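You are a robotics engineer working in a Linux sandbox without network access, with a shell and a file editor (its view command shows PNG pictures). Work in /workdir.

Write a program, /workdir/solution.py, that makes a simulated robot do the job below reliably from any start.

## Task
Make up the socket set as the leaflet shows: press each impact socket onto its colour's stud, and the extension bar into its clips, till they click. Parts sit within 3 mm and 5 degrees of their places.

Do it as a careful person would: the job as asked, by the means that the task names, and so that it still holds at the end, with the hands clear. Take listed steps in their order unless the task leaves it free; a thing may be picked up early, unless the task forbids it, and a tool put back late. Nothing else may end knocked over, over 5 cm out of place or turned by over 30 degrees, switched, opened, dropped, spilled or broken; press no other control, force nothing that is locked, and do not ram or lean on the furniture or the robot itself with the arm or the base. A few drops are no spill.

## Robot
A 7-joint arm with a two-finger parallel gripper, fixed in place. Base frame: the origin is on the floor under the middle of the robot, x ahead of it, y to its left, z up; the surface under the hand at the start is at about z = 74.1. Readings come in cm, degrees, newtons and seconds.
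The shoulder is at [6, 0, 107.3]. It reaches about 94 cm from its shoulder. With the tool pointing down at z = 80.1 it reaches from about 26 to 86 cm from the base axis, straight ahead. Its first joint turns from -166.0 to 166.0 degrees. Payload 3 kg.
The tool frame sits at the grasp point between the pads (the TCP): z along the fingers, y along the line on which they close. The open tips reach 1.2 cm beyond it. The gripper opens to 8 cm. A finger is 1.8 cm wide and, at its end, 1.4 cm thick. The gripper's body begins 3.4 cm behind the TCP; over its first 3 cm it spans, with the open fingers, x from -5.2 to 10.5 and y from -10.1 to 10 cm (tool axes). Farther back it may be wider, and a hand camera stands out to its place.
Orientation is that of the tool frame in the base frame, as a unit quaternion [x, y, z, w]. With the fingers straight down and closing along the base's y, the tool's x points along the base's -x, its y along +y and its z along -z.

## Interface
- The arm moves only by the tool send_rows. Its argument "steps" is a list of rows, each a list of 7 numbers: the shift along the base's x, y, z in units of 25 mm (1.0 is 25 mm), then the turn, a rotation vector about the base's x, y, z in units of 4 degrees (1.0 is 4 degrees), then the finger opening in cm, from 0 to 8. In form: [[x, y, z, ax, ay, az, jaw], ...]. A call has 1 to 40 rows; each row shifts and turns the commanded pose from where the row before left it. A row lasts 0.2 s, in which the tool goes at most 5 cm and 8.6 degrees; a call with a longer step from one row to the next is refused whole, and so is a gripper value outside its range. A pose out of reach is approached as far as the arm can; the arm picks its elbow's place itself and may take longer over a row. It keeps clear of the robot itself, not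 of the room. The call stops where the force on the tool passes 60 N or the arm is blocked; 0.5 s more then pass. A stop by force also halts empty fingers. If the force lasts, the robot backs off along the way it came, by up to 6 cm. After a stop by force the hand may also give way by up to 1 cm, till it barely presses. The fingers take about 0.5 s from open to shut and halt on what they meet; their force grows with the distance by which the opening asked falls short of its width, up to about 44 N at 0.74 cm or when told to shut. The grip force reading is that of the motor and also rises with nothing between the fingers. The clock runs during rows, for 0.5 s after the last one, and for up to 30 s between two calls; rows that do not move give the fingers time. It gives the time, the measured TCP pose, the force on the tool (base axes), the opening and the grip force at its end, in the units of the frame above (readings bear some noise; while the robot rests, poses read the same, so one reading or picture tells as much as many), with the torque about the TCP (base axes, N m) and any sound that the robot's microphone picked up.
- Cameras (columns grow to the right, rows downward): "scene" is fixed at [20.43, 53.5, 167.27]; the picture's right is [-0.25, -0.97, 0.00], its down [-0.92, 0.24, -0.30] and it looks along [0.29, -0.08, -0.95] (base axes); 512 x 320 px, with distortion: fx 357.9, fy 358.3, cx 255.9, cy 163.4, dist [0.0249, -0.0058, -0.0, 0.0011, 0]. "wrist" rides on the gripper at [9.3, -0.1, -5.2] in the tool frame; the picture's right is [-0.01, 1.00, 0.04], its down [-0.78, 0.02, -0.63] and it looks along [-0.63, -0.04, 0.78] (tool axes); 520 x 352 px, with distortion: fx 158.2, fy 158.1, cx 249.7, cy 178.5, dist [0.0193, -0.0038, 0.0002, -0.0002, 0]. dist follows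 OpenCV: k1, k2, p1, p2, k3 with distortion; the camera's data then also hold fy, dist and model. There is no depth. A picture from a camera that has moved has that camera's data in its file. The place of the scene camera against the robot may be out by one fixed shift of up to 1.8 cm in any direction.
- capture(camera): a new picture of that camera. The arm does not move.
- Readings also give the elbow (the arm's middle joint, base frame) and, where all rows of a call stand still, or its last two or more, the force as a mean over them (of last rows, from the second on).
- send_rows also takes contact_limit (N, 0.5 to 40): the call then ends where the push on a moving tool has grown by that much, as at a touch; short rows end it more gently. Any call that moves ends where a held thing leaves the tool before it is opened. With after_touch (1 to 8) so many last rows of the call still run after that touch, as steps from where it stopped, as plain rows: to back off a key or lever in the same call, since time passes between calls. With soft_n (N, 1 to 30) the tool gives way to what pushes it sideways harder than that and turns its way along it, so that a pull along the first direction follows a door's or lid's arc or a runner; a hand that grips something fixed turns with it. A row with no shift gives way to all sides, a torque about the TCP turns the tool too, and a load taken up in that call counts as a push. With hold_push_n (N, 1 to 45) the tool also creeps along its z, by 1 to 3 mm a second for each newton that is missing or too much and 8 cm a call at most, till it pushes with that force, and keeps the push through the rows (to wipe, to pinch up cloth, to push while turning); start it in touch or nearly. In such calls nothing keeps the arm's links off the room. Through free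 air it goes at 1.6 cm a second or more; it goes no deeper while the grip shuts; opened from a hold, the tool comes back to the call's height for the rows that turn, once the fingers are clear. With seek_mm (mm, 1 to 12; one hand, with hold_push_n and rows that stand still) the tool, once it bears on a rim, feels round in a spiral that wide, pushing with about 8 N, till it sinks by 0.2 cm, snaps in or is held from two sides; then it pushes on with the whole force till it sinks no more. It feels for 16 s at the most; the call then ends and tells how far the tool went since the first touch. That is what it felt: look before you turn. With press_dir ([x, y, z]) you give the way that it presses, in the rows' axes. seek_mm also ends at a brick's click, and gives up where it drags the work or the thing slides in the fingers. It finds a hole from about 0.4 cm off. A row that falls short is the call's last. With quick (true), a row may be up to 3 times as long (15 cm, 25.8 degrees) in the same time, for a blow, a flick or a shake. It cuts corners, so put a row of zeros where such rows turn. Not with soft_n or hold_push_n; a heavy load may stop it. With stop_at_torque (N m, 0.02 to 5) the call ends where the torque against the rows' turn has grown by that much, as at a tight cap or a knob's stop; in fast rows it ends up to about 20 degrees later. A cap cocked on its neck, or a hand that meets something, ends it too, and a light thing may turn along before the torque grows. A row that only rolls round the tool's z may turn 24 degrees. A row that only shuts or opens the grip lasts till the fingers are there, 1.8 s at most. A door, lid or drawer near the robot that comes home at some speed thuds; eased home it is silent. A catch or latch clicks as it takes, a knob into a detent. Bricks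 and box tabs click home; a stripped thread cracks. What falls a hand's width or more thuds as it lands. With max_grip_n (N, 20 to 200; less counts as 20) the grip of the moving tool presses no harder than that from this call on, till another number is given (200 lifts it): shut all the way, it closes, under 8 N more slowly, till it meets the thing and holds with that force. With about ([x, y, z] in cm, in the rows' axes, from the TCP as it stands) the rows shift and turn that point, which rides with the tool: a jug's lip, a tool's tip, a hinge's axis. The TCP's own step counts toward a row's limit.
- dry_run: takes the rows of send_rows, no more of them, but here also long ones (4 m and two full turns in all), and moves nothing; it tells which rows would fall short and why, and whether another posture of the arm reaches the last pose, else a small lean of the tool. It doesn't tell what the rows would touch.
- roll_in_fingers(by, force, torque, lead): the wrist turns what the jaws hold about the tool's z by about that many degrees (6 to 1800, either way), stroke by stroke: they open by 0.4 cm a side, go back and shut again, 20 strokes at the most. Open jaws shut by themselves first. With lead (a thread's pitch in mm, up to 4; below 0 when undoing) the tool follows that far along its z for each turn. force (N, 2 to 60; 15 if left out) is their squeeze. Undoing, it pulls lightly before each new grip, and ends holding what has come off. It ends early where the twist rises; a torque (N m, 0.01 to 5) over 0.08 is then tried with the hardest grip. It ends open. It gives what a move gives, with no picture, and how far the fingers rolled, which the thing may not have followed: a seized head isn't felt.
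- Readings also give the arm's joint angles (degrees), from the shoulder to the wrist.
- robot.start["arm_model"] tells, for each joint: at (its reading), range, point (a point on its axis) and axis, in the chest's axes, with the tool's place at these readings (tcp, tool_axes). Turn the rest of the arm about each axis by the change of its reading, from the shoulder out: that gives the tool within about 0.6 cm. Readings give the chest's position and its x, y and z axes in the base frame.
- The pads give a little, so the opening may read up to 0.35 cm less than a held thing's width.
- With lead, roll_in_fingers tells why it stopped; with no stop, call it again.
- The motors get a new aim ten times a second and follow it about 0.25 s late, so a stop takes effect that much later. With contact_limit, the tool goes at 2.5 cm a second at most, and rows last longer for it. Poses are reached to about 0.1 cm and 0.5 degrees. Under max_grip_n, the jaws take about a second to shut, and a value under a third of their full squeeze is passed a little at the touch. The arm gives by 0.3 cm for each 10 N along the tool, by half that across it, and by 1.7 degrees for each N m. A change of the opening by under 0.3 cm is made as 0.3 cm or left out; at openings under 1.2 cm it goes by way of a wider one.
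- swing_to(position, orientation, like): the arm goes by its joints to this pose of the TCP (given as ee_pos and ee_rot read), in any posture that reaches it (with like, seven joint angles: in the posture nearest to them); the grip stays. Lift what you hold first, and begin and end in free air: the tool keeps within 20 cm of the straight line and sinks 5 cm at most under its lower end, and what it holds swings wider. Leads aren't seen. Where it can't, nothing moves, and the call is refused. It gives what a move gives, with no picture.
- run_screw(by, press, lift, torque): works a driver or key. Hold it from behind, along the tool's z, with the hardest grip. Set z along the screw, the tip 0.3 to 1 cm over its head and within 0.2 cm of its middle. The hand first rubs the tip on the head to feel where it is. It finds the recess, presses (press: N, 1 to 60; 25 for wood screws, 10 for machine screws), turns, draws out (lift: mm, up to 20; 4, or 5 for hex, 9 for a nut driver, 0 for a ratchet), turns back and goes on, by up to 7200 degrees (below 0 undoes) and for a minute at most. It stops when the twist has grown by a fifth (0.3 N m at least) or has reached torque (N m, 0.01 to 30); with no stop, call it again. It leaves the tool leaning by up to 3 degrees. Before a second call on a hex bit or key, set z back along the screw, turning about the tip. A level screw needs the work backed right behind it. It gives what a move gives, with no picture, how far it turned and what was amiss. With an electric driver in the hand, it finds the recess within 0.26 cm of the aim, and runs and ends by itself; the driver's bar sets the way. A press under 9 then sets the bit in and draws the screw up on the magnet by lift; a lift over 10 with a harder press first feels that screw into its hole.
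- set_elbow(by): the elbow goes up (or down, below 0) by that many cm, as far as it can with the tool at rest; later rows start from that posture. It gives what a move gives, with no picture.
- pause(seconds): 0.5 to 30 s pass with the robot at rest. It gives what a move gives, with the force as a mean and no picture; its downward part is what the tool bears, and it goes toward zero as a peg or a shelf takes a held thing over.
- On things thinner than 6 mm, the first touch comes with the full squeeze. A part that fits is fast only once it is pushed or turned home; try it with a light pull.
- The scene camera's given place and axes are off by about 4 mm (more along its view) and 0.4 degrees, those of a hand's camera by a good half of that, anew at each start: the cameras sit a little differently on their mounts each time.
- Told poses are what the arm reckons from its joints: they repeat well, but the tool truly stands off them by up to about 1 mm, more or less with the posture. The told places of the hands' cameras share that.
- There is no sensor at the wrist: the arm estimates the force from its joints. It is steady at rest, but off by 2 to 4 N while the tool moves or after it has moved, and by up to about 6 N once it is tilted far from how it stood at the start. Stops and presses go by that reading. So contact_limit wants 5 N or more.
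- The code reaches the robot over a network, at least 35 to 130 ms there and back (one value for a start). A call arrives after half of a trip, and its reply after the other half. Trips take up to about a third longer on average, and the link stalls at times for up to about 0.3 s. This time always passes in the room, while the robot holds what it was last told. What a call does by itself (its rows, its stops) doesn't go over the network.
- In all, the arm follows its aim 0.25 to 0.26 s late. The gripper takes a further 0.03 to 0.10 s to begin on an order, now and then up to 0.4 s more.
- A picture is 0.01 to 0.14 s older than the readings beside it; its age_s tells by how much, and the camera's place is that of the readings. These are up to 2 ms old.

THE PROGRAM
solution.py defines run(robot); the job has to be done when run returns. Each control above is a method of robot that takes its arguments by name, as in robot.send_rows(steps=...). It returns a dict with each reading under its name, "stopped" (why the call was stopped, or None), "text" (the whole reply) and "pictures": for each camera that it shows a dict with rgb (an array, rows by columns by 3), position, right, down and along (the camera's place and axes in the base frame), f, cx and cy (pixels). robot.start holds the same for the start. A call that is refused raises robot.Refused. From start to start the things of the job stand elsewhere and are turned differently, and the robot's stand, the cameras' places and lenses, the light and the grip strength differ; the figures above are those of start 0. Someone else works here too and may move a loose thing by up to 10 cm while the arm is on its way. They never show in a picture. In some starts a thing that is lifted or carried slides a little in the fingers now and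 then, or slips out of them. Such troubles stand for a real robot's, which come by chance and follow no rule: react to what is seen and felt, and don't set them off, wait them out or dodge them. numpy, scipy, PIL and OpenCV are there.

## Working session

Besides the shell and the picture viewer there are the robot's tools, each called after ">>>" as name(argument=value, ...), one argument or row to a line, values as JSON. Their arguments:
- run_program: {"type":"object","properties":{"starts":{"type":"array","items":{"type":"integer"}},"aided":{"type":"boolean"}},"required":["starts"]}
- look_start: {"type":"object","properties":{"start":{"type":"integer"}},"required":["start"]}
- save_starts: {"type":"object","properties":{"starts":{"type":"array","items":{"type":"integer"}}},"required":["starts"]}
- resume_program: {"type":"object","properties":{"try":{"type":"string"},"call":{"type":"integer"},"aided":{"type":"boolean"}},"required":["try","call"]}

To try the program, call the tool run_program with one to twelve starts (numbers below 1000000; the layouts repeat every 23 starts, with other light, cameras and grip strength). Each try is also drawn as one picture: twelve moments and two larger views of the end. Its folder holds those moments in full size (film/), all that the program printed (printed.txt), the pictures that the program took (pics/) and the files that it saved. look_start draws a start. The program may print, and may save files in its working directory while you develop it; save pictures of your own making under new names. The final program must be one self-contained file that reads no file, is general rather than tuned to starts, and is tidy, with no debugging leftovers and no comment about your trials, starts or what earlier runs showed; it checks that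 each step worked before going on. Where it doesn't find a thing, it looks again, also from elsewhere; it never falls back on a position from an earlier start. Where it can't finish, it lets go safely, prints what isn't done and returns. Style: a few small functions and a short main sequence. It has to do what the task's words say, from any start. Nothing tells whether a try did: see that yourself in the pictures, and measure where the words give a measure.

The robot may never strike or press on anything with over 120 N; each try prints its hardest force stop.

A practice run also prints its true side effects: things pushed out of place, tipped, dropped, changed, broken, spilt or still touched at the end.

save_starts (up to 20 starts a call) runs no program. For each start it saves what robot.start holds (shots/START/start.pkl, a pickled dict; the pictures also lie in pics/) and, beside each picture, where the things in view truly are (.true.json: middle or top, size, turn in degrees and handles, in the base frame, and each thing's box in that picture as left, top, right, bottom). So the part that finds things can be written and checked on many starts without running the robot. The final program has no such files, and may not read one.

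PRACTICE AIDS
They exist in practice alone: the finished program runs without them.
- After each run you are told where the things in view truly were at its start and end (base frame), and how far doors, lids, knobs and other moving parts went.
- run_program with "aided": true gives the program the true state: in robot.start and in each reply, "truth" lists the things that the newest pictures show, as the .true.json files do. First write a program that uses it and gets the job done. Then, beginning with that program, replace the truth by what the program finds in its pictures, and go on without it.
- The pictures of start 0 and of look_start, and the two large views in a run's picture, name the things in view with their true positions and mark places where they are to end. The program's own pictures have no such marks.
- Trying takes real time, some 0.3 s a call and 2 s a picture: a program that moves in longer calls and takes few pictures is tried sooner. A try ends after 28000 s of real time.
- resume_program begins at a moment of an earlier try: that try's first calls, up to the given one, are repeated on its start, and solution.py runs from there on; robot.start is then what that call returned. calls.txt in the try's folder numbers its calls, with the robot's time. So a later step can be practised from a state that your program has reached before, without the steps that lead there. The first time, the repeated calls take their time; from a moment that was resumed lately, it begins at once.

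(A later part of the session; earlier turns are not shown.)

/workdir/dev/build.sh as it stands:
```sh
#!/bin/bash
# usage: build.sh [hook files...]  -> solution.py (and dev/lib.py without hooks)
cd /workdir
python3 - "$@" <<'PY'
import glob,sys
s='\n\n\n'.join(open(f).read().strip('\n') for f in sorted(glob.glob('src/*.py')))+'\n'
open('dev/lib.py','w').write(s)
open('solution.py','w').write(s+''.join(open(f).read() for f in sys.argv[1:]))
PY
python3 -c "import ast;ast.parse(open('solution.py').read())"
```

```bash
cd /workdir && cat src/80_job.py src/85_handle.py src/90_main.py
```

```text
# ---------------------------------------------------------------- moving about and looking

TABLE_GUESS = 74.1  # the table's height as the task gives it
SURE = 0.06  # a part with this merit counts as found


class Job:
    """The robot, what it knows of the bench, and what it holds."""

    def __init__(self, robot):
        self.robot, self.arm, self.camera = robot, Arm(robot), Camera()
        picture = robot.start["pictures"]["wrist"]
        self.camera.learn_white(picture["rgb"], 0.04)
        self.lens = apply(inv(self.arm.pose), picture["position"])
        self.body = body_points(self.lens)
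        self.bench = self.spot = None
        self.load = self.grip = None  # the part in the fingers, and its pose in the tool frame

    def look(self):
        view = View(self.robot.capture(camera="wrist")["pictures"]["wrist"], self.camera)
        view.blank_hand(self.arm.pose, self.arm.gap)
        return view.develop()

    def travel(self, goal):
        """Go up and over everything, then feel down to the goal; tells whether the tool got there."""
        arm, above, near = self.arm, raised(self, goal, TRAVEL_HEIGHT), raised(self, goal)
        if not arm.move(departure(self, arm.aim)):
            return False
        *by_way_of, last = plan_route(self, above)
        return (all(map(arm.swing, by_way_of)) and arm.swing(last, above) and arm.move(near)
                and (np.allclose(near, goal) or arm.move(goal, 0.5, contact_limit=10)))

    def look_at(self, target, dislike, **options):
        self.travel(plan_view(self, target, dislike, **options))
        return self.look()


def slanting(degrees):
    return lambda sights: abs(angle(sights, -Z) - degrees) / 15


def survey(job, bearing):
    """Views from high up of the table round this bearing."""
    side = np.sign(bearing - job.arm.bearing(job.arm.aim[:3, 3])) or 1
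    views = []
    for aside, distance, height, inward in ((-36, 52, 30, 10), (-12, 56, 30, 10), (12, 56, 30, 10),
                                            (36, 52, 30, 10), (25, 36, 24, 25), (-25, 36, 24, 25)):
        pose = job.arm.polar_pose(bearing + side * aside, distance, TABLE_GUESS + height, inward)
        if job.bench:
            job.travel(pose)
        else:
            job.arm.swing(job.arm.posture(pose).joints, pose)
        views.append(job.look())
    return views


def holder_hint(job):
    """Where the scene camera seems to show the holder."""
    view = View(job.robot.capture(camera="scene")["pictures"]["scene"], Camera())
    view.camera.learn_white(view.rgb, 0.04)
    return spot_holder(view.develop(), np.array([20, 0, TABLE_GUESS + PLATE[2]]), 75, SCALES)[1][:3, 3]


def map_bench(job):
    """Find the holder, calibrate the hand's camera on it, and map what lies round it."""
    near = holder_hint(job)
    for elsewhere in (0, 50, 25, 0, 50):
        bearing = np.clip(job.arm.bearing(near), -20, 80)
        overviews = survey(job, bearing)
        job.camera.learn_white([view.rgb for view in overviews[:4]], 0.04)
        job.camera.error = np.zeros(8)
        sightings = [sighting for view in overviews if (sighting := sight_holder(view.develop(), near, 45))]
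        if not sightings:
            near = 55 * ring(elsewhere) + near * Z
            continue
        job.bench, near = Bench(*sightings[-1], overviews), sightings[-1][0][:3, 3]
        close = [job.look_at(near, slanting(slant), spins=[spin])
                 for spin, slant in ((-90, 30), (0, 5), (0, 50), (90, 10), (170, 25))]
        if found := calibrate(overviews + close, near):
            job.bench = Bench(*found, [view.develop() for view in overviews])
            for part in job.bench.parts:
                part.leads = gather_leads(job.bench, overviews, part)
                part.pose = part.leads.pop(0) if part.leads else None
            return
    raise CannotFinish("the holder was not found")


def check_holder(job, view):
    """Bring the holder's pose up to date; tells whether the view shows it."""
    bench = job.bench
    seated = [part for part in bench.parts if part.clicked]
    blockers = [(part, pose) for part, pose in bench.placed(job.load) if not part.clicked]
    blockers += [(job.load, job.arm.pose @ job.grip)] if job.load else []
    spotted = spot_holder(view, bench.holder[:3, 3], 14, [bench.scale], seated)[1]
    share, pose = max((track_holder(view, start, bench.scale, seated, blockers, reach)
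                       for start, reach in ((bench.holder, 0.4), (spotted, 0.9))), key=first)
    if share > 0.68:
        bench.holder = pose
    return share > 0.68


def find_holder_again(job):
    for distance, slant, spin in ((24, 10, 0), (30, 30, 0), (24, 20, 90), (24, 20, -90)):
        if check_holder(job, job.look_at(job.bench.holder[:3, 3], slanting(slant), distance=distance, spins=[spin])):
            return
    raise CannotFinish("the holder is no longer to be seen")


def inspect(job, part, guess):
    """Look at a place from two sides or more; if the part is near there, note its pose and its neighbours'."""
    def dislike(sights):
        off_axis = angle(sights, guess[:3, 2])
        cost = 3 * ramp(abs(off_axis - 90), 45, 70) if part.is_socket else abs(off_axis - 55) / 12
        return cost + slanting(35)(sights) + sum(5 * ramp(angle(sights, target - view.eye), 45, 0) for view in views)

    bench, views, merit = job.bench, [], 0
    while len(views) < 2 or (SURE / 8 < merit < 2 * SURE and len(views) < 4):
        target = apply(guess, (0 if part.is_socket else -2.5) * Z)
        views.append(job.look_at(target, dislike))
        merit, pose = identify(bench, views[-2:], part, guess)
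        if merit < SURE and len(views) > 1:  # it may have been moved between the views
            merit, pose = identify(bench, views[-1:], part, guess)
            merit = min(merit, SURE / 2)
        guess = pose if merit > SURE / 8 else guess
    for other in bench.parts:
        if other is not part and not other.clicked:
            sureness, pose = identify(bench, views[-2:], other, guess, 16)
            other.pose = pose if sureness > 2 * SURE else other.pose
    if merit > SURE:
        part.pose = guess
        bench.chart_rests(views[-2:], guess[:3, 3])
    return merit > SURE


def places_to_seek(job, part):
    """Yields poses near which the part may be: the known ones, then those that new, wider looks suggest."""
    bench, known, part.pose = job.bench, part.pose, None
    yield from [known] * (known is not None)
    while part.leads:
        yield part.leads.pop(0)
    yield from gather_leads(bench, survey(job, job.arm.bearing(bench.holder[:3, 3])), part)
    for target in bench.search_grid(bench.holder if known is None else known, job.arm.shoulder):
        merit, pose = identify(bench, [job.look_at(target, slanting(15), distance=26)], part, shift(target), 22)
        if merit > SURE / 2:
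            yield pose


def locate(job, part):
    if not any(inspect(job, part, guess) for guess in places_to_seek(job, part)):
        raise CannotFinish(f"the {part.name} was not found")
    part.leads = []
# ---------------------------------------------------------------- handling the parts

GIVE = 0.04  # cm by which arm and pads yield to each newton of a push
FULL_PUSH = 48.0


def holding(job):
    """Shut the fingers, if they are not yet; tells whether the load is between them."""
    job.arm.set_jaw(0)
    return job.arm.gap > 0.6 * job.load.width(np.eye(4))


def pick(job, part):
    """Take the part; tells whether it is in the fingers."""
    arm, bench = job.arm, job.bench
    job.spot = bench.free_spot(part, arm.shoulder)
    grasp = plan_grasp(job, part)
    if grasp is None:
        return False
    arm.jaw = float(min(grasp.jaw, OPEN))
    arrived = job.travel(backed_off(grasp.pose, STANDOFF))
    pose, shares = fit_part([job.look()], part, part.pose, (0.4, 0.25, 0.15), (0.2, 0.2, 0.05, 3, 3, 3),
                            bench.placed(part), rolled=True)
    if arrived and shares[0] > 0.55 and norm((pose - part.pose)[:3, 3]) < 0.6:
        if arm.move(grasp.pose, 0.15, contact_limit=8):
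            job.load, job.grip = part, grasp.grip
            if holding(job) and arm.move(backed_off(grasp.pose, 2), 1):
                part.pose, part.failed_grasps = None, []
                return True
            job.load = None
            arm.set_jaw(grasp.jaw)
        arm.move(backed_off(arm.aim, 2))
    part.failed_grasps.append(grasp.pose)
    return False


def check_grip(job, view):
    """Bring the load's pose in the fingers up to date."""
    part, views = job.load, [view.relative_to(job.arm.pose)]
    best = 0.6, job.grip
    for slide, tip in product((0, 0.6, 1.2), (0, -20, 20)):
        start = turn(tip * Y) @ shift(-slide * job.arm.pose[2, :3]) @ job.grip
        grip, shares = measure_part(views, part, start, spread=(0.3, 0.1, 0.3, 4, 4, 10))
        best = max(best, (shares[0] - 0.1 * bool(slide or tip), grip), key=first)
        if best[0] > 0.8:
            break
    job.grip = best[1]


def check_spot(job, view):
    """Choose another free spot if the view shows that something has come to lie on this one."""
    bench = job.bench
    layer = np.where(view.cover(apply(job.arm.pose @ job.grip, job.load.hull())), np.nan, view.likeness(TABLE_COLOUR))
    near = norm(bench.cells - job.spot) < job.load.length / 2 + 4
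    taken = opened(near & bench.bare & (view.read(np.float32(layer), bench.cells) < 0.2), 0.8)
    if taken.any():
        bench.bare &= ~taken
        check_holder(job, view)
        job.spot = bench.free_spot(job.load, job.arm.shoulder)


def push(arm, rest, force, lowest, slippery=0 * X):
    """Press down in small steps up to a click, that force or that height; rest is what the force read in free air.
    The tool gives way sideways, but keeps its place along a direction in which its load may slide."""
    anchor = arm.pose
    while not arm.heard_click and (felt := arm.force - rest)[2] < force and arm.pose[2, 3] > lowest:
        aside = 0.008 * felt * (X + Y)
        aside += slippery * dot(slippery, 0.6 * (anchor - arm.pose)[:3, 3] - aside / 2)
        step = np.clip(GIVE * (force - felt[2]) / 2, 0.15, 0.3)
        if not arm.follow([shift(aside - step * Z) @ arm.aim]):
            break


def rub(arm, along):
    """Draw the tool to and fro while it presses, up to a click: the clips take the bar at one place only."""
    for way in [1] * 7 + [-1] * 14 + [1] * 7:
        if arm.heard_click or not arm.follow([shift(0.1 * way * along) @ arm.aim]):
            break


def wiggle(arm):
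    """Rub round a little, twisting to and fro, so that a part on the edge of its seat slides in."""
    arm.follow([shift(0.12 * ring(phase)) @ arm.aim @ turn(4 * ring(phase / 2)[1] * Z) for phase in range(0, 720, 60)]
               + [arm.aim])


def ease(arm, rest):
    """Take the push back without pulling."""
    for _ in range(3):
        if (arm.force - rest)[2] > 6:
            arm.follow([shift(0.8 * GIVE * (arm.force - rest)[2] * Z) @ arm.aim])


def let_go(job):
    """Open the fingers a little and draw them off the load."""
    arm = job.arm
    job.load.pose, job.load = arm.pose @ job.grip, None
    arm.set_jaw(arm.gap + 0.8)
    arm.move(backed_off(arm.aim, 3), 1)


def set_down(job, goal):
    """Lower the load until the table bears it, and let go."""
    arm = job.arm
    if arm.move(shift(0.4 * Z) @ goal, 0.5, contact_limit=8):
        push(arm, arm.force, 4.5, goal[2, 3] - 0.3)
    let_go(job)


def press_home(job, part):
    """Press with the fingertips on a part that sits loosely on its seat."""
    arm, seat = job.arm, job.bench.holder @ part.seat
    top = (part.length if part.is_socket else part.width(np.eye(4))) / 2 + 1.2
    arm.jaw = float(2 * part.radius - 1.4) if part.is_socket else 0.0
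    poses = [shift(seat[:3, 3] + top * Z) @ turn(spin * Z) @ DOWN for spin in range(0, 360, 15)]
    goal = poses[np.argmin(pose_cost(job, poses, arm.jaw, part) + effort(arm, arm.aim, poses))]
    if job.travel(shift(1.5 * Z) @ goal):
        rest, along = arm.force, seat[:3, 2] * (X + Y)
        push(arm, rest, FULL_PUSH, goal[2, 3] - 0.6, along)
        if part.is_socket:
            part.clicked = (arm.force - rest)[2] >= FULL_PUSH and arm.pose[2, 3] < goal[2, 3] + 0.1
        else:
            rub(arm, along)
        arm.move(shift(3 * Z) @ goal, 1)


def press_in(job, goal):
    """Press the load onto its seat and let go. If it does not go in, lift it again and tell so."""
    arm, part, scale = job.arm, job.load, job.bench.scale
    if arm.move(shift((scale * STUD_HEIGHT + 0.35) * Z) @ goal, 0.5, contact_limit=8):
        rest, along = arm.force, (job.bench.holder @ part.seat)[:3, 2] * (X + Y)
        entered, lowest = goal[2, 3] + (0.88 if part.is_socket else 0.4) * scale, goal[2, 3] - 0.5
        push(arm, rest, 12, lowest, along)
        if arm.pose[2, 3] > entered:
            wiggle(arm)
            push(arm, rest, 16, lowest, along)
        if arm.heard_click or arm.pose[2, 3] <= entered:
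            push(arm, rest, FULL_PUSH, lowest, along)
            resisted = (arm.force - rest)[2] > 10
            ease(arm, rest)
            let_go(job)
            if resisted and not arm.heard_click:
                press_home(job, part)
            part.clicked |= arm.heard_click
            return True
    arm.move(shift(3 * Z) @ arm.aim, 1)
    return False


def deliver(job, kinds):
    """Carry the load to its seat and press it home, or set it down where it can be taken better."""
    arm, part, misses = job.arm, job.load, 0
    for _ in range(10):
        cost, goal, kind = plan_place(job, part, job.grip, arm.aim, kinds if misses < 3 else ASIDE)
        if cost == np.inf:
            break
        job.travel(raised(job, goal))
        view = job.look()
        if not holding(job):
            part.pose, job.load = frame((arm.pose @ job.grip)[:3, 3] * (X + Y) + (job.bench.table + 2) * Z, Z), None
            return
        check_grip(job, view)
        if kind is not seat_places:
            check_spot(job, view)
        elif not check_holder(job, view):
            find_holder_again(job)
        cost, goal, _ = plan_place(job, part, job.grip, arm.aim, [kind])
        if cost == np.inf or norm((raised(job, goal) - arm.aim)[:3, 3]) > 3 or norm(turn_of(inv(goal) @ arm.aim)) > 50:
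            continue
        arm.move(raised(job, goal), 1)
        if kind is not seat_places:
            set_down(job, goal)
            return
        if press_in(job, goal):
            return
        misses += 1
    raise CannotFinish(f"the {part.name} could not be put anywhere")


def on_its_seat(bench, part):
    offset = inv(bench.holder @ part.seat) @ part.pose
    rise = (part.pose - bench.holder @ part.seat)[:3, 3]
    return angle(offset[:3, 2], Z) < 10 and norm(rise[:2]) < 0.4 and rise[2] < 1.05 * bench.scale


def fit(job, part):
    """Bring one part from wherever it lies into its seat."""
    job.arm.heard_click = False
    for _ in range(12):
        job.arm.jaw = OPEN
        locate(job, part)
        part.clicked = job.arm.heard_click and on_its_seat(job.bench, part)  # it may have fallen home
        job.arm.heard_click = False
        if not part.clicked and pick(job, part):
            deliver(job, ALL_PLACES)
        if part.clicked:
            return
    raise CannotFinish(f"the {part.name} would not go home")


def withdraw(job):
    """Put down whatever is still held, and take the hand clear."""
    arm = job.arm
    if job.load:
        goal = shift(job.spot - (arm.aim @ job.grip)[:3, 3]) @ arm.aim
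        goal = shift((job.bench.table - apply(goal, hand_points(job, arm.gap))[:, 2].min()) * Z) @ goal
        job.travel(raised(job, goal))
        set_down(job, goal)
    if job.bench:
        job.travel(arm.polar_pose(arm.bearing(arm.aim[:3, 3]), 42, job.bench.table + 25))
# ---------------------------------------------------------------- the job


def run(robot):
    job = Job(robot)
    try:
        map_bench(job)
        for part in job.bench.parts:
            fit(job, part)
        print("All eight sockets and the extension bar have clicked home.")
    except (CannotFinish, robot.Refused) as trouble:
        parts = job.bench.parts if job.bench else make_parts(1)
        print(f"Stopped: {trouble}. Not fitted: {', '.join(part.name for part in parts if not part.clicked)}.")
    finally:
        withdraw(job)
```

```bash
cd /workdir && cat src/60_bench.py src/70_plan.py; cat dev/log.py
```

```text
# ---------------------------------------------------------------- the bench

CELL = 0.4
MAP_CORNER = np.array([-20.0, -110.0])
MAP_SHAPE = (350, 550)
LEAFLET_LEAN = 19.5
Barrier = namedtuple("Barrier", "pose half_width lean height")  # the pose is at its foot, with x inward


def opened(mask, radius):
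    """The mask without its parts that are narrower than twice this radius."""
    return distance_to(distance_to(~mask) > radius) <= radius


def distance_to(mask):
    return np.minimum(CELL * cv2.distanceTransform(np.uint8(~mask), cv2.DIST_L2, cv2.DIST_MASK_PRECISE), 99)


def signed_distance(mask):
    return np.where(mask, CELL / 2 - distance_to(~mask), distance_to(mask) - CELL / 2)


def patches(mask, least_area):
    labels, count = ndimage.label(mask)
    return [labels == i + 1 for i in np.nonzero(np.bincount(labels[mask])[1:] * CELL ** 2 > least_area)[0]]


def rectangle_round(mask):
    corners = cv2.boxPoints(cv2.minAreaRect(cv2.findNonZero(np.uint8(mask))))
    return cv2.fillConvexPoly(np.zeros(mask.shape, np.uint8), np.int32(np.round(corners)), 1) > 0


def straight_runs(points):
    """Yields a pose in the middle of each long straight run among these level points, with y along it."""
    normals = ring(np.arange(0, 180, 0.5))
    while len(points) > 40:
        bins = np.round(points @ normals.T / 0.8).astype(int) + 200
        votes = np.array([np.bincount(column, minlength=400) for column in bins.T])
        best, offset = np.unravel_index(votes.argmax(), votes.shape)
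        if votes.max() < 35:
            return
        pose = frame(np.median(points[bins[:, best] == offset], 0), Z, normals[best])
        points = points[abs(bins[:, best] - offset) > 2]
        yield pose


class Bench:
    """What is known of the table and of the things on it."""

    def __init__(self, holder, scale, views):
        self.holder, self.scale = holder, scale
        self.table = holder[2, 3] - scale * PLATE[2]
        self.parts = make_parts(scale)
        self.cells = grid(*(corner + CELL * np.arange(n) for corner, n in zip(MAP_CORNER, MAP_SHAPE)),
                          [self.table]).reshape(*MAP_SHAPE, 3)
        self.rest_distance = distance_to(np.zeros(MAP_SHAPE, bool))
        self.chart(views)

    def placed(self, without=None):
        return [(part, self.holder @ part.seat if part.clicked else part.pose)
                for part in self.parts if part is not without and (part.clicked or part.pose is not None)]

    def chart(self, views):
        """Map the bare table, the boards on it, and the leaflets and walls round it."""
        green, wood = (np.fmax.reduce([view.read(view.likeness(colour), self.cells + height * Z) for view in views])
                       for colour, height in ((TABLE_COLOUR, 0), (BOARD_COLOUR, self.scale * BOARD_HEIGHT)))
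        boards = sorted((rectangle_round(patch) for patch in patches(opened(wood > 0.6, 1.0), 80)),
                        key=lambda board: norm(self.cells[board] - self.holder[:3, 3]).min())
        wooden, foreign = (np.any(some + [np.zeros(MAP_SHAPE, bool)], 0) for some in (boards, boards[2:]))
        self.board_distance, self.foreign_distance = signed_distance(wooden), signed_distance(foreign)
        self.bare = np.any(patches(opened(green > 0.6, 0.5), 60), 0) & ~wooden
        low = self.bare | (self.board_distance < 0.7) | (self.holder_gap(self.cells) < 0.7)
        border = opened(np.isfinite(green) & ~low, 3) & (distance_to(low) < 1.2 * CELL)
        eyes = np.array([view.eye for view in views] + [np.zeros(3)])
        self.barriers = []
        for run, flip in product(straight_runs(self.cells[border]), (0, 180)):
            depths = apply(inv(run @ turn(flip * Z)), eyes)[:, 0]
            if depths.max() < -3 and depths[-1] < -25:
                self.barriers += self.barriers_along(run @ turn(flip * Z), low, np.isfinite(green) & ~low, views)
        widest = max(self.barriers, key=lambda barrier: barrier.half_width * barrier.lean, default=None)
        self.barriers = [barrier for barrier in self.barriers  # a leaflet's open side is no barrier
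                         if not barrier.lean or angle(barrier.pose[:3, 0], widest.pose[:3, 0]) < 45]

    def barriers_along(self, pose, low, tall, views):
        """Yields the wall, or the leaflets, whose foot is on this pose's y axis."""
        if np.sum(apply(inv(pose), self.cells[self.bare])[:, 0] > 3) * CELL ** 2 < 60:
            yield Barrier(pose, 200, 0, 200)
            return
        along = np.arange(-100, 100, 0.2)
        before, behind = (self.read_map(np.float32(mask), apply(pose, along[:, None] * Y + depth * X)) == 1
                          for mask, depth in ((low, -1.5), (tall, 1.2)))
        runs, count = ndimage.label(ndimage.binary_closing(behind, np.ones(12)))
        for foot in (runs == run + 1 for run in range(count)):
            middle, half = pose @ shift(along[foot].mean() * Y), np.ptp(along[foot]) / 2 + 0.2
            if half > 7 and before[foot].mean() > 0.6:
                edge = [line(-half * Y, half * Y, 60)]
                (depth, yaw), _ = fit_outline(views, lambda v, _: carry(middle @ shift(v[0] * X) @ turn(v[1] * Z), edge),
                                              np.zeros(2), (0.8, 0.5, 0.3), lambda values: values)
                yield Barrier(middle @ shift((depth - 0.35) * X) @ turn(yaw * Z), half, LEAFLET_LEAN, 29)

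    def chart_rests(self, views, middle):
        """Map the bar's rests round a place from these close views; they are of a redder wood than the boards."""
        near = (norm((self.cells - middle)[..., :2]) < 12) & (self.board_distance < -1)
        redder = []
        for view in views:
            hue, wood = heading(cv2.blur(view.tint, (3, 3))), view.likeness(BOARD_COLOUR) > 0.7
            usual = np.median(heading(view.tint)[wood]) if wood.any() else BOARD_COLOUR.hue
            layer = np.float32(ramp(abs(usual - 16 - hue), 13, 10) * ramp(norm(view.tint), 0.1, 0.2))
            for part, pose in self.placed():
                layer[view.cover(apply(pose, part.hull()))] = np.nan
            redder.append(view.read(layer, self.cells[near] + 1.5 * Z))
        near[near] = known_mean(np.transpose(redder), 0.1) > 0.5
        self.rest_distance = signed_distance(ndimage.binary_opening(near, np.ones((2, 2)))) - 0.45

    def read_map(self, layer, points):
        return np.nan_to_num(sample(layer, ((points[..., :2] - MAP_CORNER) / CELL)[..., ::-1]), nan=99)

    def barrier_gap(self, points):
        gap = np.full(points.shape[:-1], 99.0)
        for pose, half_width, slope, height in self.barriers:
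            local = apply(inv(pose), points)
            front = -local @ turn(slope * Y)[:3, 0]
            gap = np.minimum(gap, solid_gap(front, abs(local[..., 1]) - half_width, local[..., 2] - height))
        return gap

    def clutter_gap(self, points):
        """Distance from things that are only roughly known: the bar's rests, and all on another kit's boards."""
        return np.minimum(*(solid_gap(self.read_map(distance, points), points[..., 2] - self.table - height)
                            for distance, height in ((self.rest_distance, 2.5), (self.foreign_distance, 8.5))))

    def holder_gap(self, points):
        local = apply(inv(self.holder), points) / self.scale
        return self.scale * np.minimum.reduce([solid_gap(*np.moveaxis(abs(local - middle) - half, -1, 0))
                                               for middle, half in HOLDER_BOXES])

    def gap(self, points, without=None):
        """Distance of each point from the nearest known thing."""
        height = points[..., 2] - self.table
        boards = solid_gap(self.read_map(self.board_distance, points), height - self.scale * BOARD_HEIGHT)
        gap = np.minimum.reduce([height, boards, self.barrier_gap(points)])
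        near = (height < 12) & (norm(points - self.holder[:3, 3]) < 22)
        gap[near] = np.minimum(gap[near], self.holder_gap(points[near]))
        for part, pose in self.placed(without):
            near = norm(points - pose[:3, 3]) < part.length / 2 + 8
            gap[near] = np.minimum(gap[near], part.gap(pose, points[near]))
        return gap

    def has_room(self, part, pose, least=0.4):
        """Whether the part can be there at all: not behind a barrier, nor inside the holder or a seated socket."""
        core = apply(pose, np.linspace(-0.35, 0.35, 5)[:, None] * part.length * Z)
        seated = [other.gap(self.holder @ other.seat, core) for other in self.parts if other.clicked]
        return np.min([self.barrier_gap(core), self.holder_gap(core) + 1, *seated]) > least

    def free_spot(self, part, shoulder):
        """A place on bare table, well within reach, with room for the hand round it."""
        spots = self.cells[self.bare]
        room = np.minimum(distance_to(~self.bare)[self.bare], self.holder_gap(spots))
        for other, pose in self.placed(part):
            room = np.minimum(room, other.gap(pose, spots) - 1)
        merit = (np.minimum(room, 12) + np.minimum(room, part.length / 2 + 4) * 3
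                 + np.minimum(self.barrier_gap(spots), 25) + np.minimum(self.clutter_gap(spots), 12)
                 - (norm((spots - shoulder)[:, :2]) - 54) ** 2 / 40 - norm(spots - self.holder[:3, 3]) / 15)
        return spots[np.argmax(merit)]

    def search_grid(self, start, shoulder):
        """Places spread over all of the table that is within reach, the nearest to this pose first."""
        places = self.cells[::50, ::50][(distance_to(self.bare) < 10)[::50, ::50]]
        places = places[(abs(norm((places - shoulder)[:, :2]) - 58) < 36) & (self.barrier_gap(places) > -5)]
        return places[np.argsort(norm(places - start[:3, 3]))]
# ---------------------------------------------------------------- planning

STANDOFF = 4.5  # the hand takes its last look from this far before a grasp
HOVER_HEIGHT, TRAVEL_HEIGHT = 7.0, 9.0
Grasp = namedtuple("Grasp", "pose grip jaw cost")  # the grip is the part's pose in the tool frame


def hand_points(job, jaw):
    """Points on the hand and on its load, in the tool frame."""
    load = [apply(job.grip, job.load.hull())] if job.load else []
    return np.vstack([job.body, finger_points(jaw, -1), finger_points(jaw, 1)] + load)


def crowding(job, poses, jaw, load=None):
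    """A cost for each tool pose that grows as hand or wrist come near to anything but the load."""
    def gap(points):
        placed = apply_each(poses, points)
        return job.bench.gap(placed, load).min(1), job.bench.clutter_gap(placed).min(1)

    fingers, finger_clutter = gap(np.vstack([finger_points(jaw, -1), finger_points(jaw, 1)]))
    body, body_clutter = gap(job.body)
    posture = job.arm.posture(poses)
    back = unit(posture.elbow - posture.wrist)
    joints = np.stack([posture.wrist + aside * posture.hinge + along * back
                       for aside, along in ((0, 0), (7.5, 0), (6, 8), (3, 16), (0, 24))], 1)
    wrist = job.bench.gap(joints, load).min(1) - 5.5
    cost = (3 * ramp(fingers, 0.6, 0) ** 2 + 6 * ramp(np.minimum(body, wrist), 1.8, 0) ** 2
            + 15 * ramp(fingers, 0.15, 0.02) + 25 * ramp(body, 0.5, 0.2)
            + 30 * ramp(finger_clutter, 0.2, -0.6) + 20 * ramp(body_clutter, 0.8, -3))
    return np.where((fingers < 0.02) | (body < 0.2) | (wrist < 0.4), np.inf, cost)


def pose_cost(job, poses, jaw, load=None):
    poses = np.array(poses)
    cost = job.arm.strain(poses)
    reachable = np.isfinite(cost)
    if reachable.any():
        cost[reachable] += crowding(job, poses[reachable], jaw, load)
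    return cost


def effort(arm, start, poses):
    """A small cost for turning the joints from one tool pose to each of the others."""
    return abs(arm.posture(np.array(poses)).joints - arm.posture(start).joints).sum(1) / 400


def raised(job, pose, height=HOVER_HEIGHT):
    """The tool pose, lifted till all of hand and load is that high over the table."""
    lowest = apply(pose, hand_points(job, OPEN))[:, 2].min()
    return shift(max(0, job.bench.table + height - lowest) * Z) @ pose


def departure(job, pose):
    """The tool pose, lifted for travelling; a stretched arm draws in as it rises."""
    above, out = raised(job, pose, TRAVEL_HEIGHT), (pose[:3, 3] - job.arm.shoulder) * (X + Y)
    return shift(-(above - pose)[2, 3] * ramp(norm(out), 82, 86) * unit(out)) @ above


def backed_off(pose, distance):
    """The tool pose, moved up as straight as fingers on both sides of a thing allow."""
    return shift(distance * unit(Z - pose[2, 1] * pose[:3, 1])) @ pose


def plan_route(job, goal):
    """The joint angles by way of which to swing to a raised goal: higher up and
    drawn in toward the base as far as the things on the table ask."""
    arm, bench, points = job.arm, job.bench, hand_points(job, OPEN)
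    ends = np.array([arm.joints, arm.posture(goal).joints])
    routes = []
    for farthest, rise in ((np.inf, 0), (np.inf, 5), (70, 3), (62, 5), (54, 5), (54, 12), (46, 12)):
        poses, inner = np.array([arm.aim, goal]), ends.copy()
        out = (poses[:, :3, 3] - arm.shoulder) * (X + Y)
        poses[:, :3, 3] += rise * Z - unit(out) * np.maximum(norm(out) - farthest, 0)[:, None]
        inner[:, :4] = arm.posture(poses).joints[:, :4]
        stops = [ends[0], *inner, ends[1]] if rise else list(ends)
        swept = apply_each(arm.tool_poses(np.vstack([np.linspace(a, b, 25) for a, b in zip(stops, stops[1:])])), points)
        room = min(bench.barrier_gap(swept).min(), bench.clutter_gap(swept).min(),
                   swept[..., 2].min() - bench.table - HOVER_HEIGHT + 1.2)
        routes.append((rise / 100 - min(room, 2.5), stops[1:]))
    return min(routes, key=first)[1]


def plan_view(job, target, dislike, distance=17.0, spins=range(-90, 181, 45)):
    """A tool pose that shows the target well; dislike(sights) is a cost for each direction of sight."""
    arm, bench = job.arm, job.bench
    poses, sights, costs = [], [], []
    for inward, nod, spin, aside, farther in product((0, -20, -40), (0, 25), spins, (12, 25, 36), (0, 4, 9, 16, 30)):
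        pose = arm.polar_pose(arm.bearing(target), 0, 0, inward, spin) @ turn(nod * Y)
        sights.append((pose @ turn(-aside * Y))[:3, 2])
        pose[:3, 3] = target - (distance + farther) * sights[-1] - pose[:3, :3] @ job.lens
        poses.append(pose)
        costs.append(farther / 4 + abs(aside - 30) / 25 + 10 * (raised(job, pose) - pose)[2, 3])
    sights = np.array(sights)
    costs = costs + dislike(sights) + pose_cost(job, poses, OPEN, job.load) + effort(arm, arm.aim, poses)
    costs += 3 * ramp(bench.gap(target - np.arange(4, 16)[:, None, None] * sights).min(0), 1.2, 0)
    costs += 6 * ramp(bench.barrier_gap(apply_each(np.array(poses), job.body)).min(1), 4, 1)
    return raised(job, poses[np.argmin(costs)] if np.isfinite(costs.min()) else arm.aim)


def socket_grasps(part):
    """Yields grasps across the socket from all sides: near its top where that helps to stand it up."""
    base = part.pose if part.pose[2, 2] > 0.9 else frame(part.pose[:3, 3], part.pose[:3, 2])
    top = part.length / 2 - 0.7
    for around, slant, flip in product(range(0, 360, 15), (0, 15, 30, 40, 45, 50, 70, 90, 110, 130, 140), (0, 180)):
        side, hand = base @ turn(around * Z), turn(slant * Y) @ DOWN @ turn(flip * Z)
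        if (side @ hand)[2, 2] < -0.58 and (slant or not flip):
            along = top if slant < 60 else -top if part.pose[2, 2] < -0.5 else 0
            for out in (0, 0.3, 0.6, 0.9) if slant else (0,):
                pose = side @ shift([out, 0, along]) @ hand
                yield Grasp(pose, inv(pose) @ part.pose, 2 * part.radius, out + 8 * (out > 0.7))


def awkward_grasps(part):
    """Yields more grasps for a lying socket: by its ends, off its middle, and askew, from
    where it swings into line as the fingers shut."""
    level = frame(part.pose[:3, 3], part.pose[:3, 2])
    outline = grid([0], np.linspace(-1, 1, 15) * part.radius, np.linspace(-0.5, 0.5, 21) * part.length)
    hands = [turn(slant * Y) @ DOWN @ turn(flip * Z) for slant in range(40, 141, 10) for flip in (0, 180)]
    by_sides = product([0], (0, -20, 20, -30, 30, -40, 40), np.linspace(-1.5, 1.5, 7), (0, -15, 15))
    by_ends = product([90], (0, -12, 12, -24, 24), np.linspace(-0.8, 0.8, 5) * part.radius, (0, -6, 6))
    for (square, skew, aside, bank), out in product([*by_sides, *by_ends], (0.3, 0.65)):
        aligned, askew = (level @ turn(way * X) @ shift([out, 0, aside]) for way in (square, square + skew))
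        points = apply(inv(askew) @ level, outline)
        across = points[abs(points[:, 2]) < 1.3, 1]
        askew = askew @ shift((across.min() + across.max()) / 2 * Y) @ turn(bank * Z)
        held = inv(aligned if square else aligned @ turn(bank * Z)) @ part.pose
        cost = 1 + abs(skew) / 3 + 2 * aside ** 2 + out + (1 + abs(bank) / 2 if square else abs(bank) / 15)
        yield from (Grasp(askew @ hand, hand.T @ held, round(np.ptp(across), 1), cost) for hand in hands)


def bar_grasps(part):
    """Yields grasps across the shaft, best at its middle and with the thick end toward the camera."""
    level = frame(part.pose[:3, 3], part.pose[:3, 2])
    for around, slant, flip, along, out in product(range(-33, 34, 11), range(50, 131, 20), (0, 180),
                                                   (-0.2, -3.0, 2.0, 4.0), (0.35, 0.65)):
        hand = turn(slant * Y) @ DOWN @ turn(flip * Z)
        pose = level @ turn(around * Z) @ shift([out, 0, along]) @ hand
        cost = abs(around) / 5 + abs(slant - 90) / 15 + abs(along + 0.5) + out + (0 if hand[2, 0] < 0 else 1.5)
        yield Grasp(pose, inv(pose) @ part.pose, 2 * part.sections[1, 0], cost)


def rate_grasps(job, part, grasps):
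    """Those of the grasps that are feasible, with some play in the jaws, the cheapest first."""
    poses, grips, spans, costs = map(np.array, zip(*grasps))
    costs = costs + effort(job.arm, job.arm.aim, poses)
    for failed in part.failed_grasps:
        costs += 8 * ramp(norm(turn_of(poses @ inv(failed))), 50, 0) * ramp(norm((poses - failed)[:, :3, 3]), 2.5, 1)
    grasps = []
    for span, (play, price) in product(set(spans), ((1.6, 0), (0.8, 1))):
        same = np.nonzero(spans == span)[0]
        total = costs[same] + price + pose_cost(job, poses[same], span + play)
        grasps += [Grasp(poses[i], grips[i], span + play, cost) for i, cost in zip(same, total) if cost < np.inf]
    return sorted(grasps, key=lambda grasp: grasp.cost)


def seat_places(job, part, grip):
    """Yields (part pose, cost) for the ways in which the part fits its seat."""
    if not part.is_socket and abs(inv(grip)[2, 3]) > 0.9:
        return
    for roll in range(0, 360, 90 if part.is_socket else 3):
        place = job.bench.holder @ part.seat @ turn(roll * Z)
        tilt = angle(place[:3, :3] @ grip[2, :3], -Z)
        if tilt < 25:
            yield place, tilt / (2 if part.is_socket else 4)


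def standing_places(job, part, grip):
    """Yields (part pose, cost) for standing a socket on the free spot; a slight lean rights itself."""
    slant = angle(grip[:3, 2], -Z)
    if not part.is_socket or slant > 58:
        return
    for spin, tip in product(range(0, 360, 30), (0, 5, 10, 15) if slant > 25 else (0,)):
        place = turn(spin * Z) @ turn(tip * unit(np.cross(inv(grip)[:3, 2], -Z)))
        yield shift(job.spot + part.rest_height(place[:3, 2]) * Z) @ place, 8 + (tip / 7) ** 2


def lying_places(job, part, grip):
    """Yields (part pose, cost) for laying the part on the free spot, so that it is easy to take again."""
    if abs(grip[2, 2]) > 0.8:
        return
    held = inv(frame(grip[:3, 3], grip[:3, 2], -Z)) @ grip
    levels = np.array([frame(job.spot + part.radius * Z, way) for way in ring(np.arange(0, 360, 30))])
    regrasps = levels @ shift([0.6, 0, 1.2]) @ turn((45 if part.is_socket else 90) * Y) @ DOWN @ turn(180 * Z)
    for level, sequel in zip(levels, pose_cost(job, regrasps, 4.0, part)):
        yield level @ held, 17 + min(sequel, 12) / 2


ASIDE = (standing_places, lying_places)
ALL_PLACES = (seat_places, *ASIDE)


def plan_place(job, part, grip, start, kinds=ALL_PLACES):
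    """The cheapest (cost, tool pose, kind) with which the part, so gripped, can be put somewhere."""
    options = [(place, cost, kind) for kind in kinds for place, cost in kind(job, part, grip)]
    if not options:
        return np.inf, None, None
    places, costs, kinds = zip(*options)
    tools = np.array(places) @ inv(grip)
    costs = costs + pose_cost(job, tools, part.width(grip) + 0.8, part) + effort(job.arm, start, tools)
    best = np.argmin(costs)
    return costs[best], tools[best], kinds[best]


def best_grasp(job, part, grasps):
    """The (cost, grasp) that is cheapest along with the place to which it can bring the part."""
    least, best, tried = np.inf, None, Counter()
    for grasp in rate_grasps(job, part, grasps):
        family = (*np.round(grasp.grip[:3, 2], 1), round(inv(grasp.grip)[2, 3]))
        if grasp.cost >= least or sum(tried.values()) > 250:
            break
        if tried[family] < (3 if part.is_socket and grasp.grip[2, 2] > -0.9 else 24):
            before = pose_cost(job, [backed_off(grasp.pose, way) for way in (1.5, 3, STANDOFF)], grasp.jaw).max()
            tried[family] += before < np.inf
            cost = grasp.cost + before / 4 + plan_place(job, part, grasp.grip, grasp.pose)[0]
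            least, best = min((least, best), (cost, grasp), key=first)
    return least, best


def plan_grasp(job, part):
    """The grasp that brings the part to its seat, or else a step nearer to that; or None."""
    cost, grasp = best_grasp(job, part, (socket_grasps if part.is_socket else bar_grasps)(part))
    if cost > 20 and part.is_socket and abs(part.pose[2, 2]) < 0.5:
        cost, grasp = min((cost, grasp), best_grasp(job, part, awkward_grasps(part)), key=first)
    return grasp


# ---- dev logging
import pickle as _pk, time as _tm, traceback as _tb
np.set_printoptions(precision=2,suppress=True,linewidth=200)
_TN={'fifteen':15,'seventeen':17,'nineteen':19,'twenty-one':21,'twenty-two':22,'twenty-four':24,'twenty-seven':27,'thirty':30}
def _tname(t): return 'extension bar' if 'extension' in t['name'] else '%d mm socket'%_TN[t['name'].split('-milli')[0]] if 'impact' in t['name'] else t['name']
_S=dict(n=0,t=0,T={},V=[],job=None,log=None,ev=[])
def _L(*a):
    print('%3d %4.0f'%(_S['n'],_S['t']),*[('%.2f'%x if isinstance(x,(float,np.floating)) else x) for x in a],file=_S['log'],flush=True)
def _E(*a):
    _L('!!',*a); _S['ev'].append('%d:'%_S['n']+' '.join('%.2f'%x if isinstance(x,(float,np.floating)) else str(x) for x in a))
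def _err(name,P):
    t=_S['T'].get(name)
    if P is None: return 'None'
    s='%s ax%s'%(P[:3,3].round(1),P[:3,2])
    return s if t is None else s+' err%s tilt %d'%((P[:3,3]-t['centre']).round(2),t['tilt'])
def _pol(a,P):
    o=P[:3,3]-a.shoulder; l=turn(-heading(o)*Z)@P; t=lean(-Z,l[:3,2])
    return np.array([heading(o),norm(o[:2]),P[2,3],*turn_of(t)[:2],heading((inv(t)@l@DOWN)[:3,0])])
class _Rob:
    def __init__(o,r): o.r=r; o.start=r.start; o.Refused=r.Refused
    def __getattr__(o,k):
        def f(**a):
            try: r=getattr(o.r,k)(**a)
            except o.r.Refused as e: _E('REFUSED',k); _L(str(e)[:300],a if k=='swing_to' else '',_S.get('q')); raise
            if k=='swing_to' and abs(np.subtract(r['joint angles'],a['like'])).max()>12: _E('posture'); _L(np.round(a['like']),np.round(r['joint angles']))
            _S['n']+=1; _S['t']=r.get('time_s',_S['t']); _S['q']=r.get('joint angles',_S.get('q'))
            if k=='capture':
                _S['T'].update({_tname(t):t for t in r.get('truth') or []})
                if a['camera']=='wrist': _S['V'].append(dict(n=_S['n'],pic={x:y for x,y in r['pictures']['wrist'].items() if x!='rgb'},all=dict(_S['T'])))
            if r.get('stopped'): _E('STOP',str(r['stopped'])[:60]); _L(r['text'][:400].replace('\n',' '))
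            elif 'out of reach' in r['text']: _E('REACH'); _L('   R',len(a.get('steps',[])),[l for l in r['text'].split('\n') if 'reach' in l],np.array(_S['q']).round())
            if r.get('heard') and r['heard']!='snap': _E('heard',r['heard'])
            if k=='send_rows' and len(a['steps'])==1 and a['steps'][0][2]<-.01: _L('      z',r['ee_pos'][2],*['%.0f'%x for x in r['ft_force']],r.get('heard') or '_',r['ee_pos'][:2])
            return r
        return f
def _wrap(name,after):
    f=globals()[name]
    def g(*a,**k):
        t=_tm.process_time(); r=f(*a,**k); after(r,_tm.process_time()-t,*a,**k); return r
    globals()[name]=g
_look=Job.look
def _lk(j):
    v=_look(j); b=j.bench
    _S['V'][-1].update(q=j.arm.joints,tool=j.arm.pose,gap=j.arm.gap,load=j.load and j.load.name,grip=j.grip,holder=b and b.holder,parts=b and [(p.pose,p.clicked) for p in b.parts]); _L('  look',_pol(j.arm,j.arm.pose).round(),np.array(_S['q']).round(),'gap',j.arm.gap); return v
Job.look=_lk
_wrap('identify',lambda r,t,b,vs,p,near,w=14:(w!=16 or r[0]>.05) and _L('   id' if w!=16 else '     other',p.name[:2],len(vs),float(r[0]),_err(p.name,r[1])))
_wrap('inspect',lambda r,t,j,p,g:_L(' inspect',p.name[:2],r,t) if r else _E('miss',p.name[:2]))
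_wrap('calibrate',lambda r,t,*a:_L('calib',_err('socket holder',r[0]),r[1],_S['job'].camera.error) if r else _E('nocalib'))
_wrap('plan_grasp',lambda r,t,j,p:_L(' grasp',p.name[:2],float(r.cost),'jaw',float(r.jaw),_pol(j.arm,r.pose).round(1),'grip',r.grip[:3,3],r.grip[:3,2],'spot',j.spot,t) if r else _E('nograsp',p.name[:2]))
_wrap('fit_part',lambda r,t,vs,p,P,re,*a,**k:re[0]==0.4 and _L('   pre',float(r[1][0]),(r[0]-P)[:3,3],_err(p.name,P)))
_wrap('pick',lambda r,t,j,p:_L(' picked gap',j.arm.gap,'of',p.width(j.grip)) if r else _E('nopick',p.name[:2]))
_wrap('measure_part',lambda r,t,vs,p,P,*a,**k:'spread' in k and _L('   hand',float(r[1][0]),(r[0]-_S['job'].grip)[:3,3],'ang',angle(r[0][:3,2],_S['job'].grip[:3,2]),'roll',wrap(heading((inv(_S['job'].grip)@r[0])[:3,0]),90),_err(p.name,_S['job'].arm.pose@r[0])))
_wrap('track_holder',lambda r,t,v,P,*a:_L('   holder',float(r[0]),(r[1]-_S['job'].bench.holder)[:2,3],'yaw',heading(r[1][:3,0]),*((r[1][:2,3]-h['centre'][:2],h['yaw']) if (h:=_S['T'].get('socket holder')) else ())))
_wrap('find_holder_again',lambda r,t,j:_E('refind holder'))
_wrap('survey',lambda r,t,j,b:_S['n']>20 and _E('survey'))
_wrap('press_home',lambda r,t,j,p:_E('press_home',p.name[:2],p.clicked))
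_wrap('set_down',lambda r,t,j,g:_L(' set down',_pol(j.arm,g).round(2)))
_wrap('press_in',lambda r,t,j,g:_L(' pressed',_pol(j.arm,g).round(2)) if r else _E('noentry',float(g[2,3])))
_wrap('deliver',lambda r,t,j,k:j.arm.gap<1 and _E('lost'))
_wrap('wiggle',lambda r,t,a:_E('wiggle'))
_wrap('fit',lambda r,t,j,p:_L('FITTED',p.name,t))
_init=Job.__init__
def _in(j,r): _S['job']=j; _init(j,r)
Job.__init__=_in
_run=run
def run(robot):
    _S['log']=open('log.txt','w')
    try: _run(_Rob(robot))
    except Exception: _L(_tb.format_exc()); raise
    finally:
        j=_S['job']
        if j.bench and _S['T']:
            T={_tname(t):t for t in robot.capture(camera='scene')['truth']}; _S['final']=T; _L('final tilts',[(k[:2],t['tilt']) for k,t in T.items() if t['tilt']>0 and k[0] in '123e'])
        print(_S['ev'][:14]); _L('cpu',_tm.process_time())
        if j.bench: j.bench.cells=None
        _pk.dump(dict(V=_S['V'],camera=j.camera.__dict__,ev=_S['ev'],scale=j.bench and j.bench.scale,start={k:v for k,v in robot.start.items() if k!='pictures'},lens=j.lens,final=_S.get('final'),maps=j.bench and dict(barriers=[tuple(x) for x in j.bench.barriers],**{k:getattr(j.bench,k) for k in ('bare','board_distance','foreign_distance')})),open('data.pkl','wb'))
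```

```bash
cd /workdir && dev/build.sh dev/log.py && du -sh runs && df -h . | tail -1
```

```text
1.2G	runs
/dev/vda        252G  2.7G   79G   4% /
```

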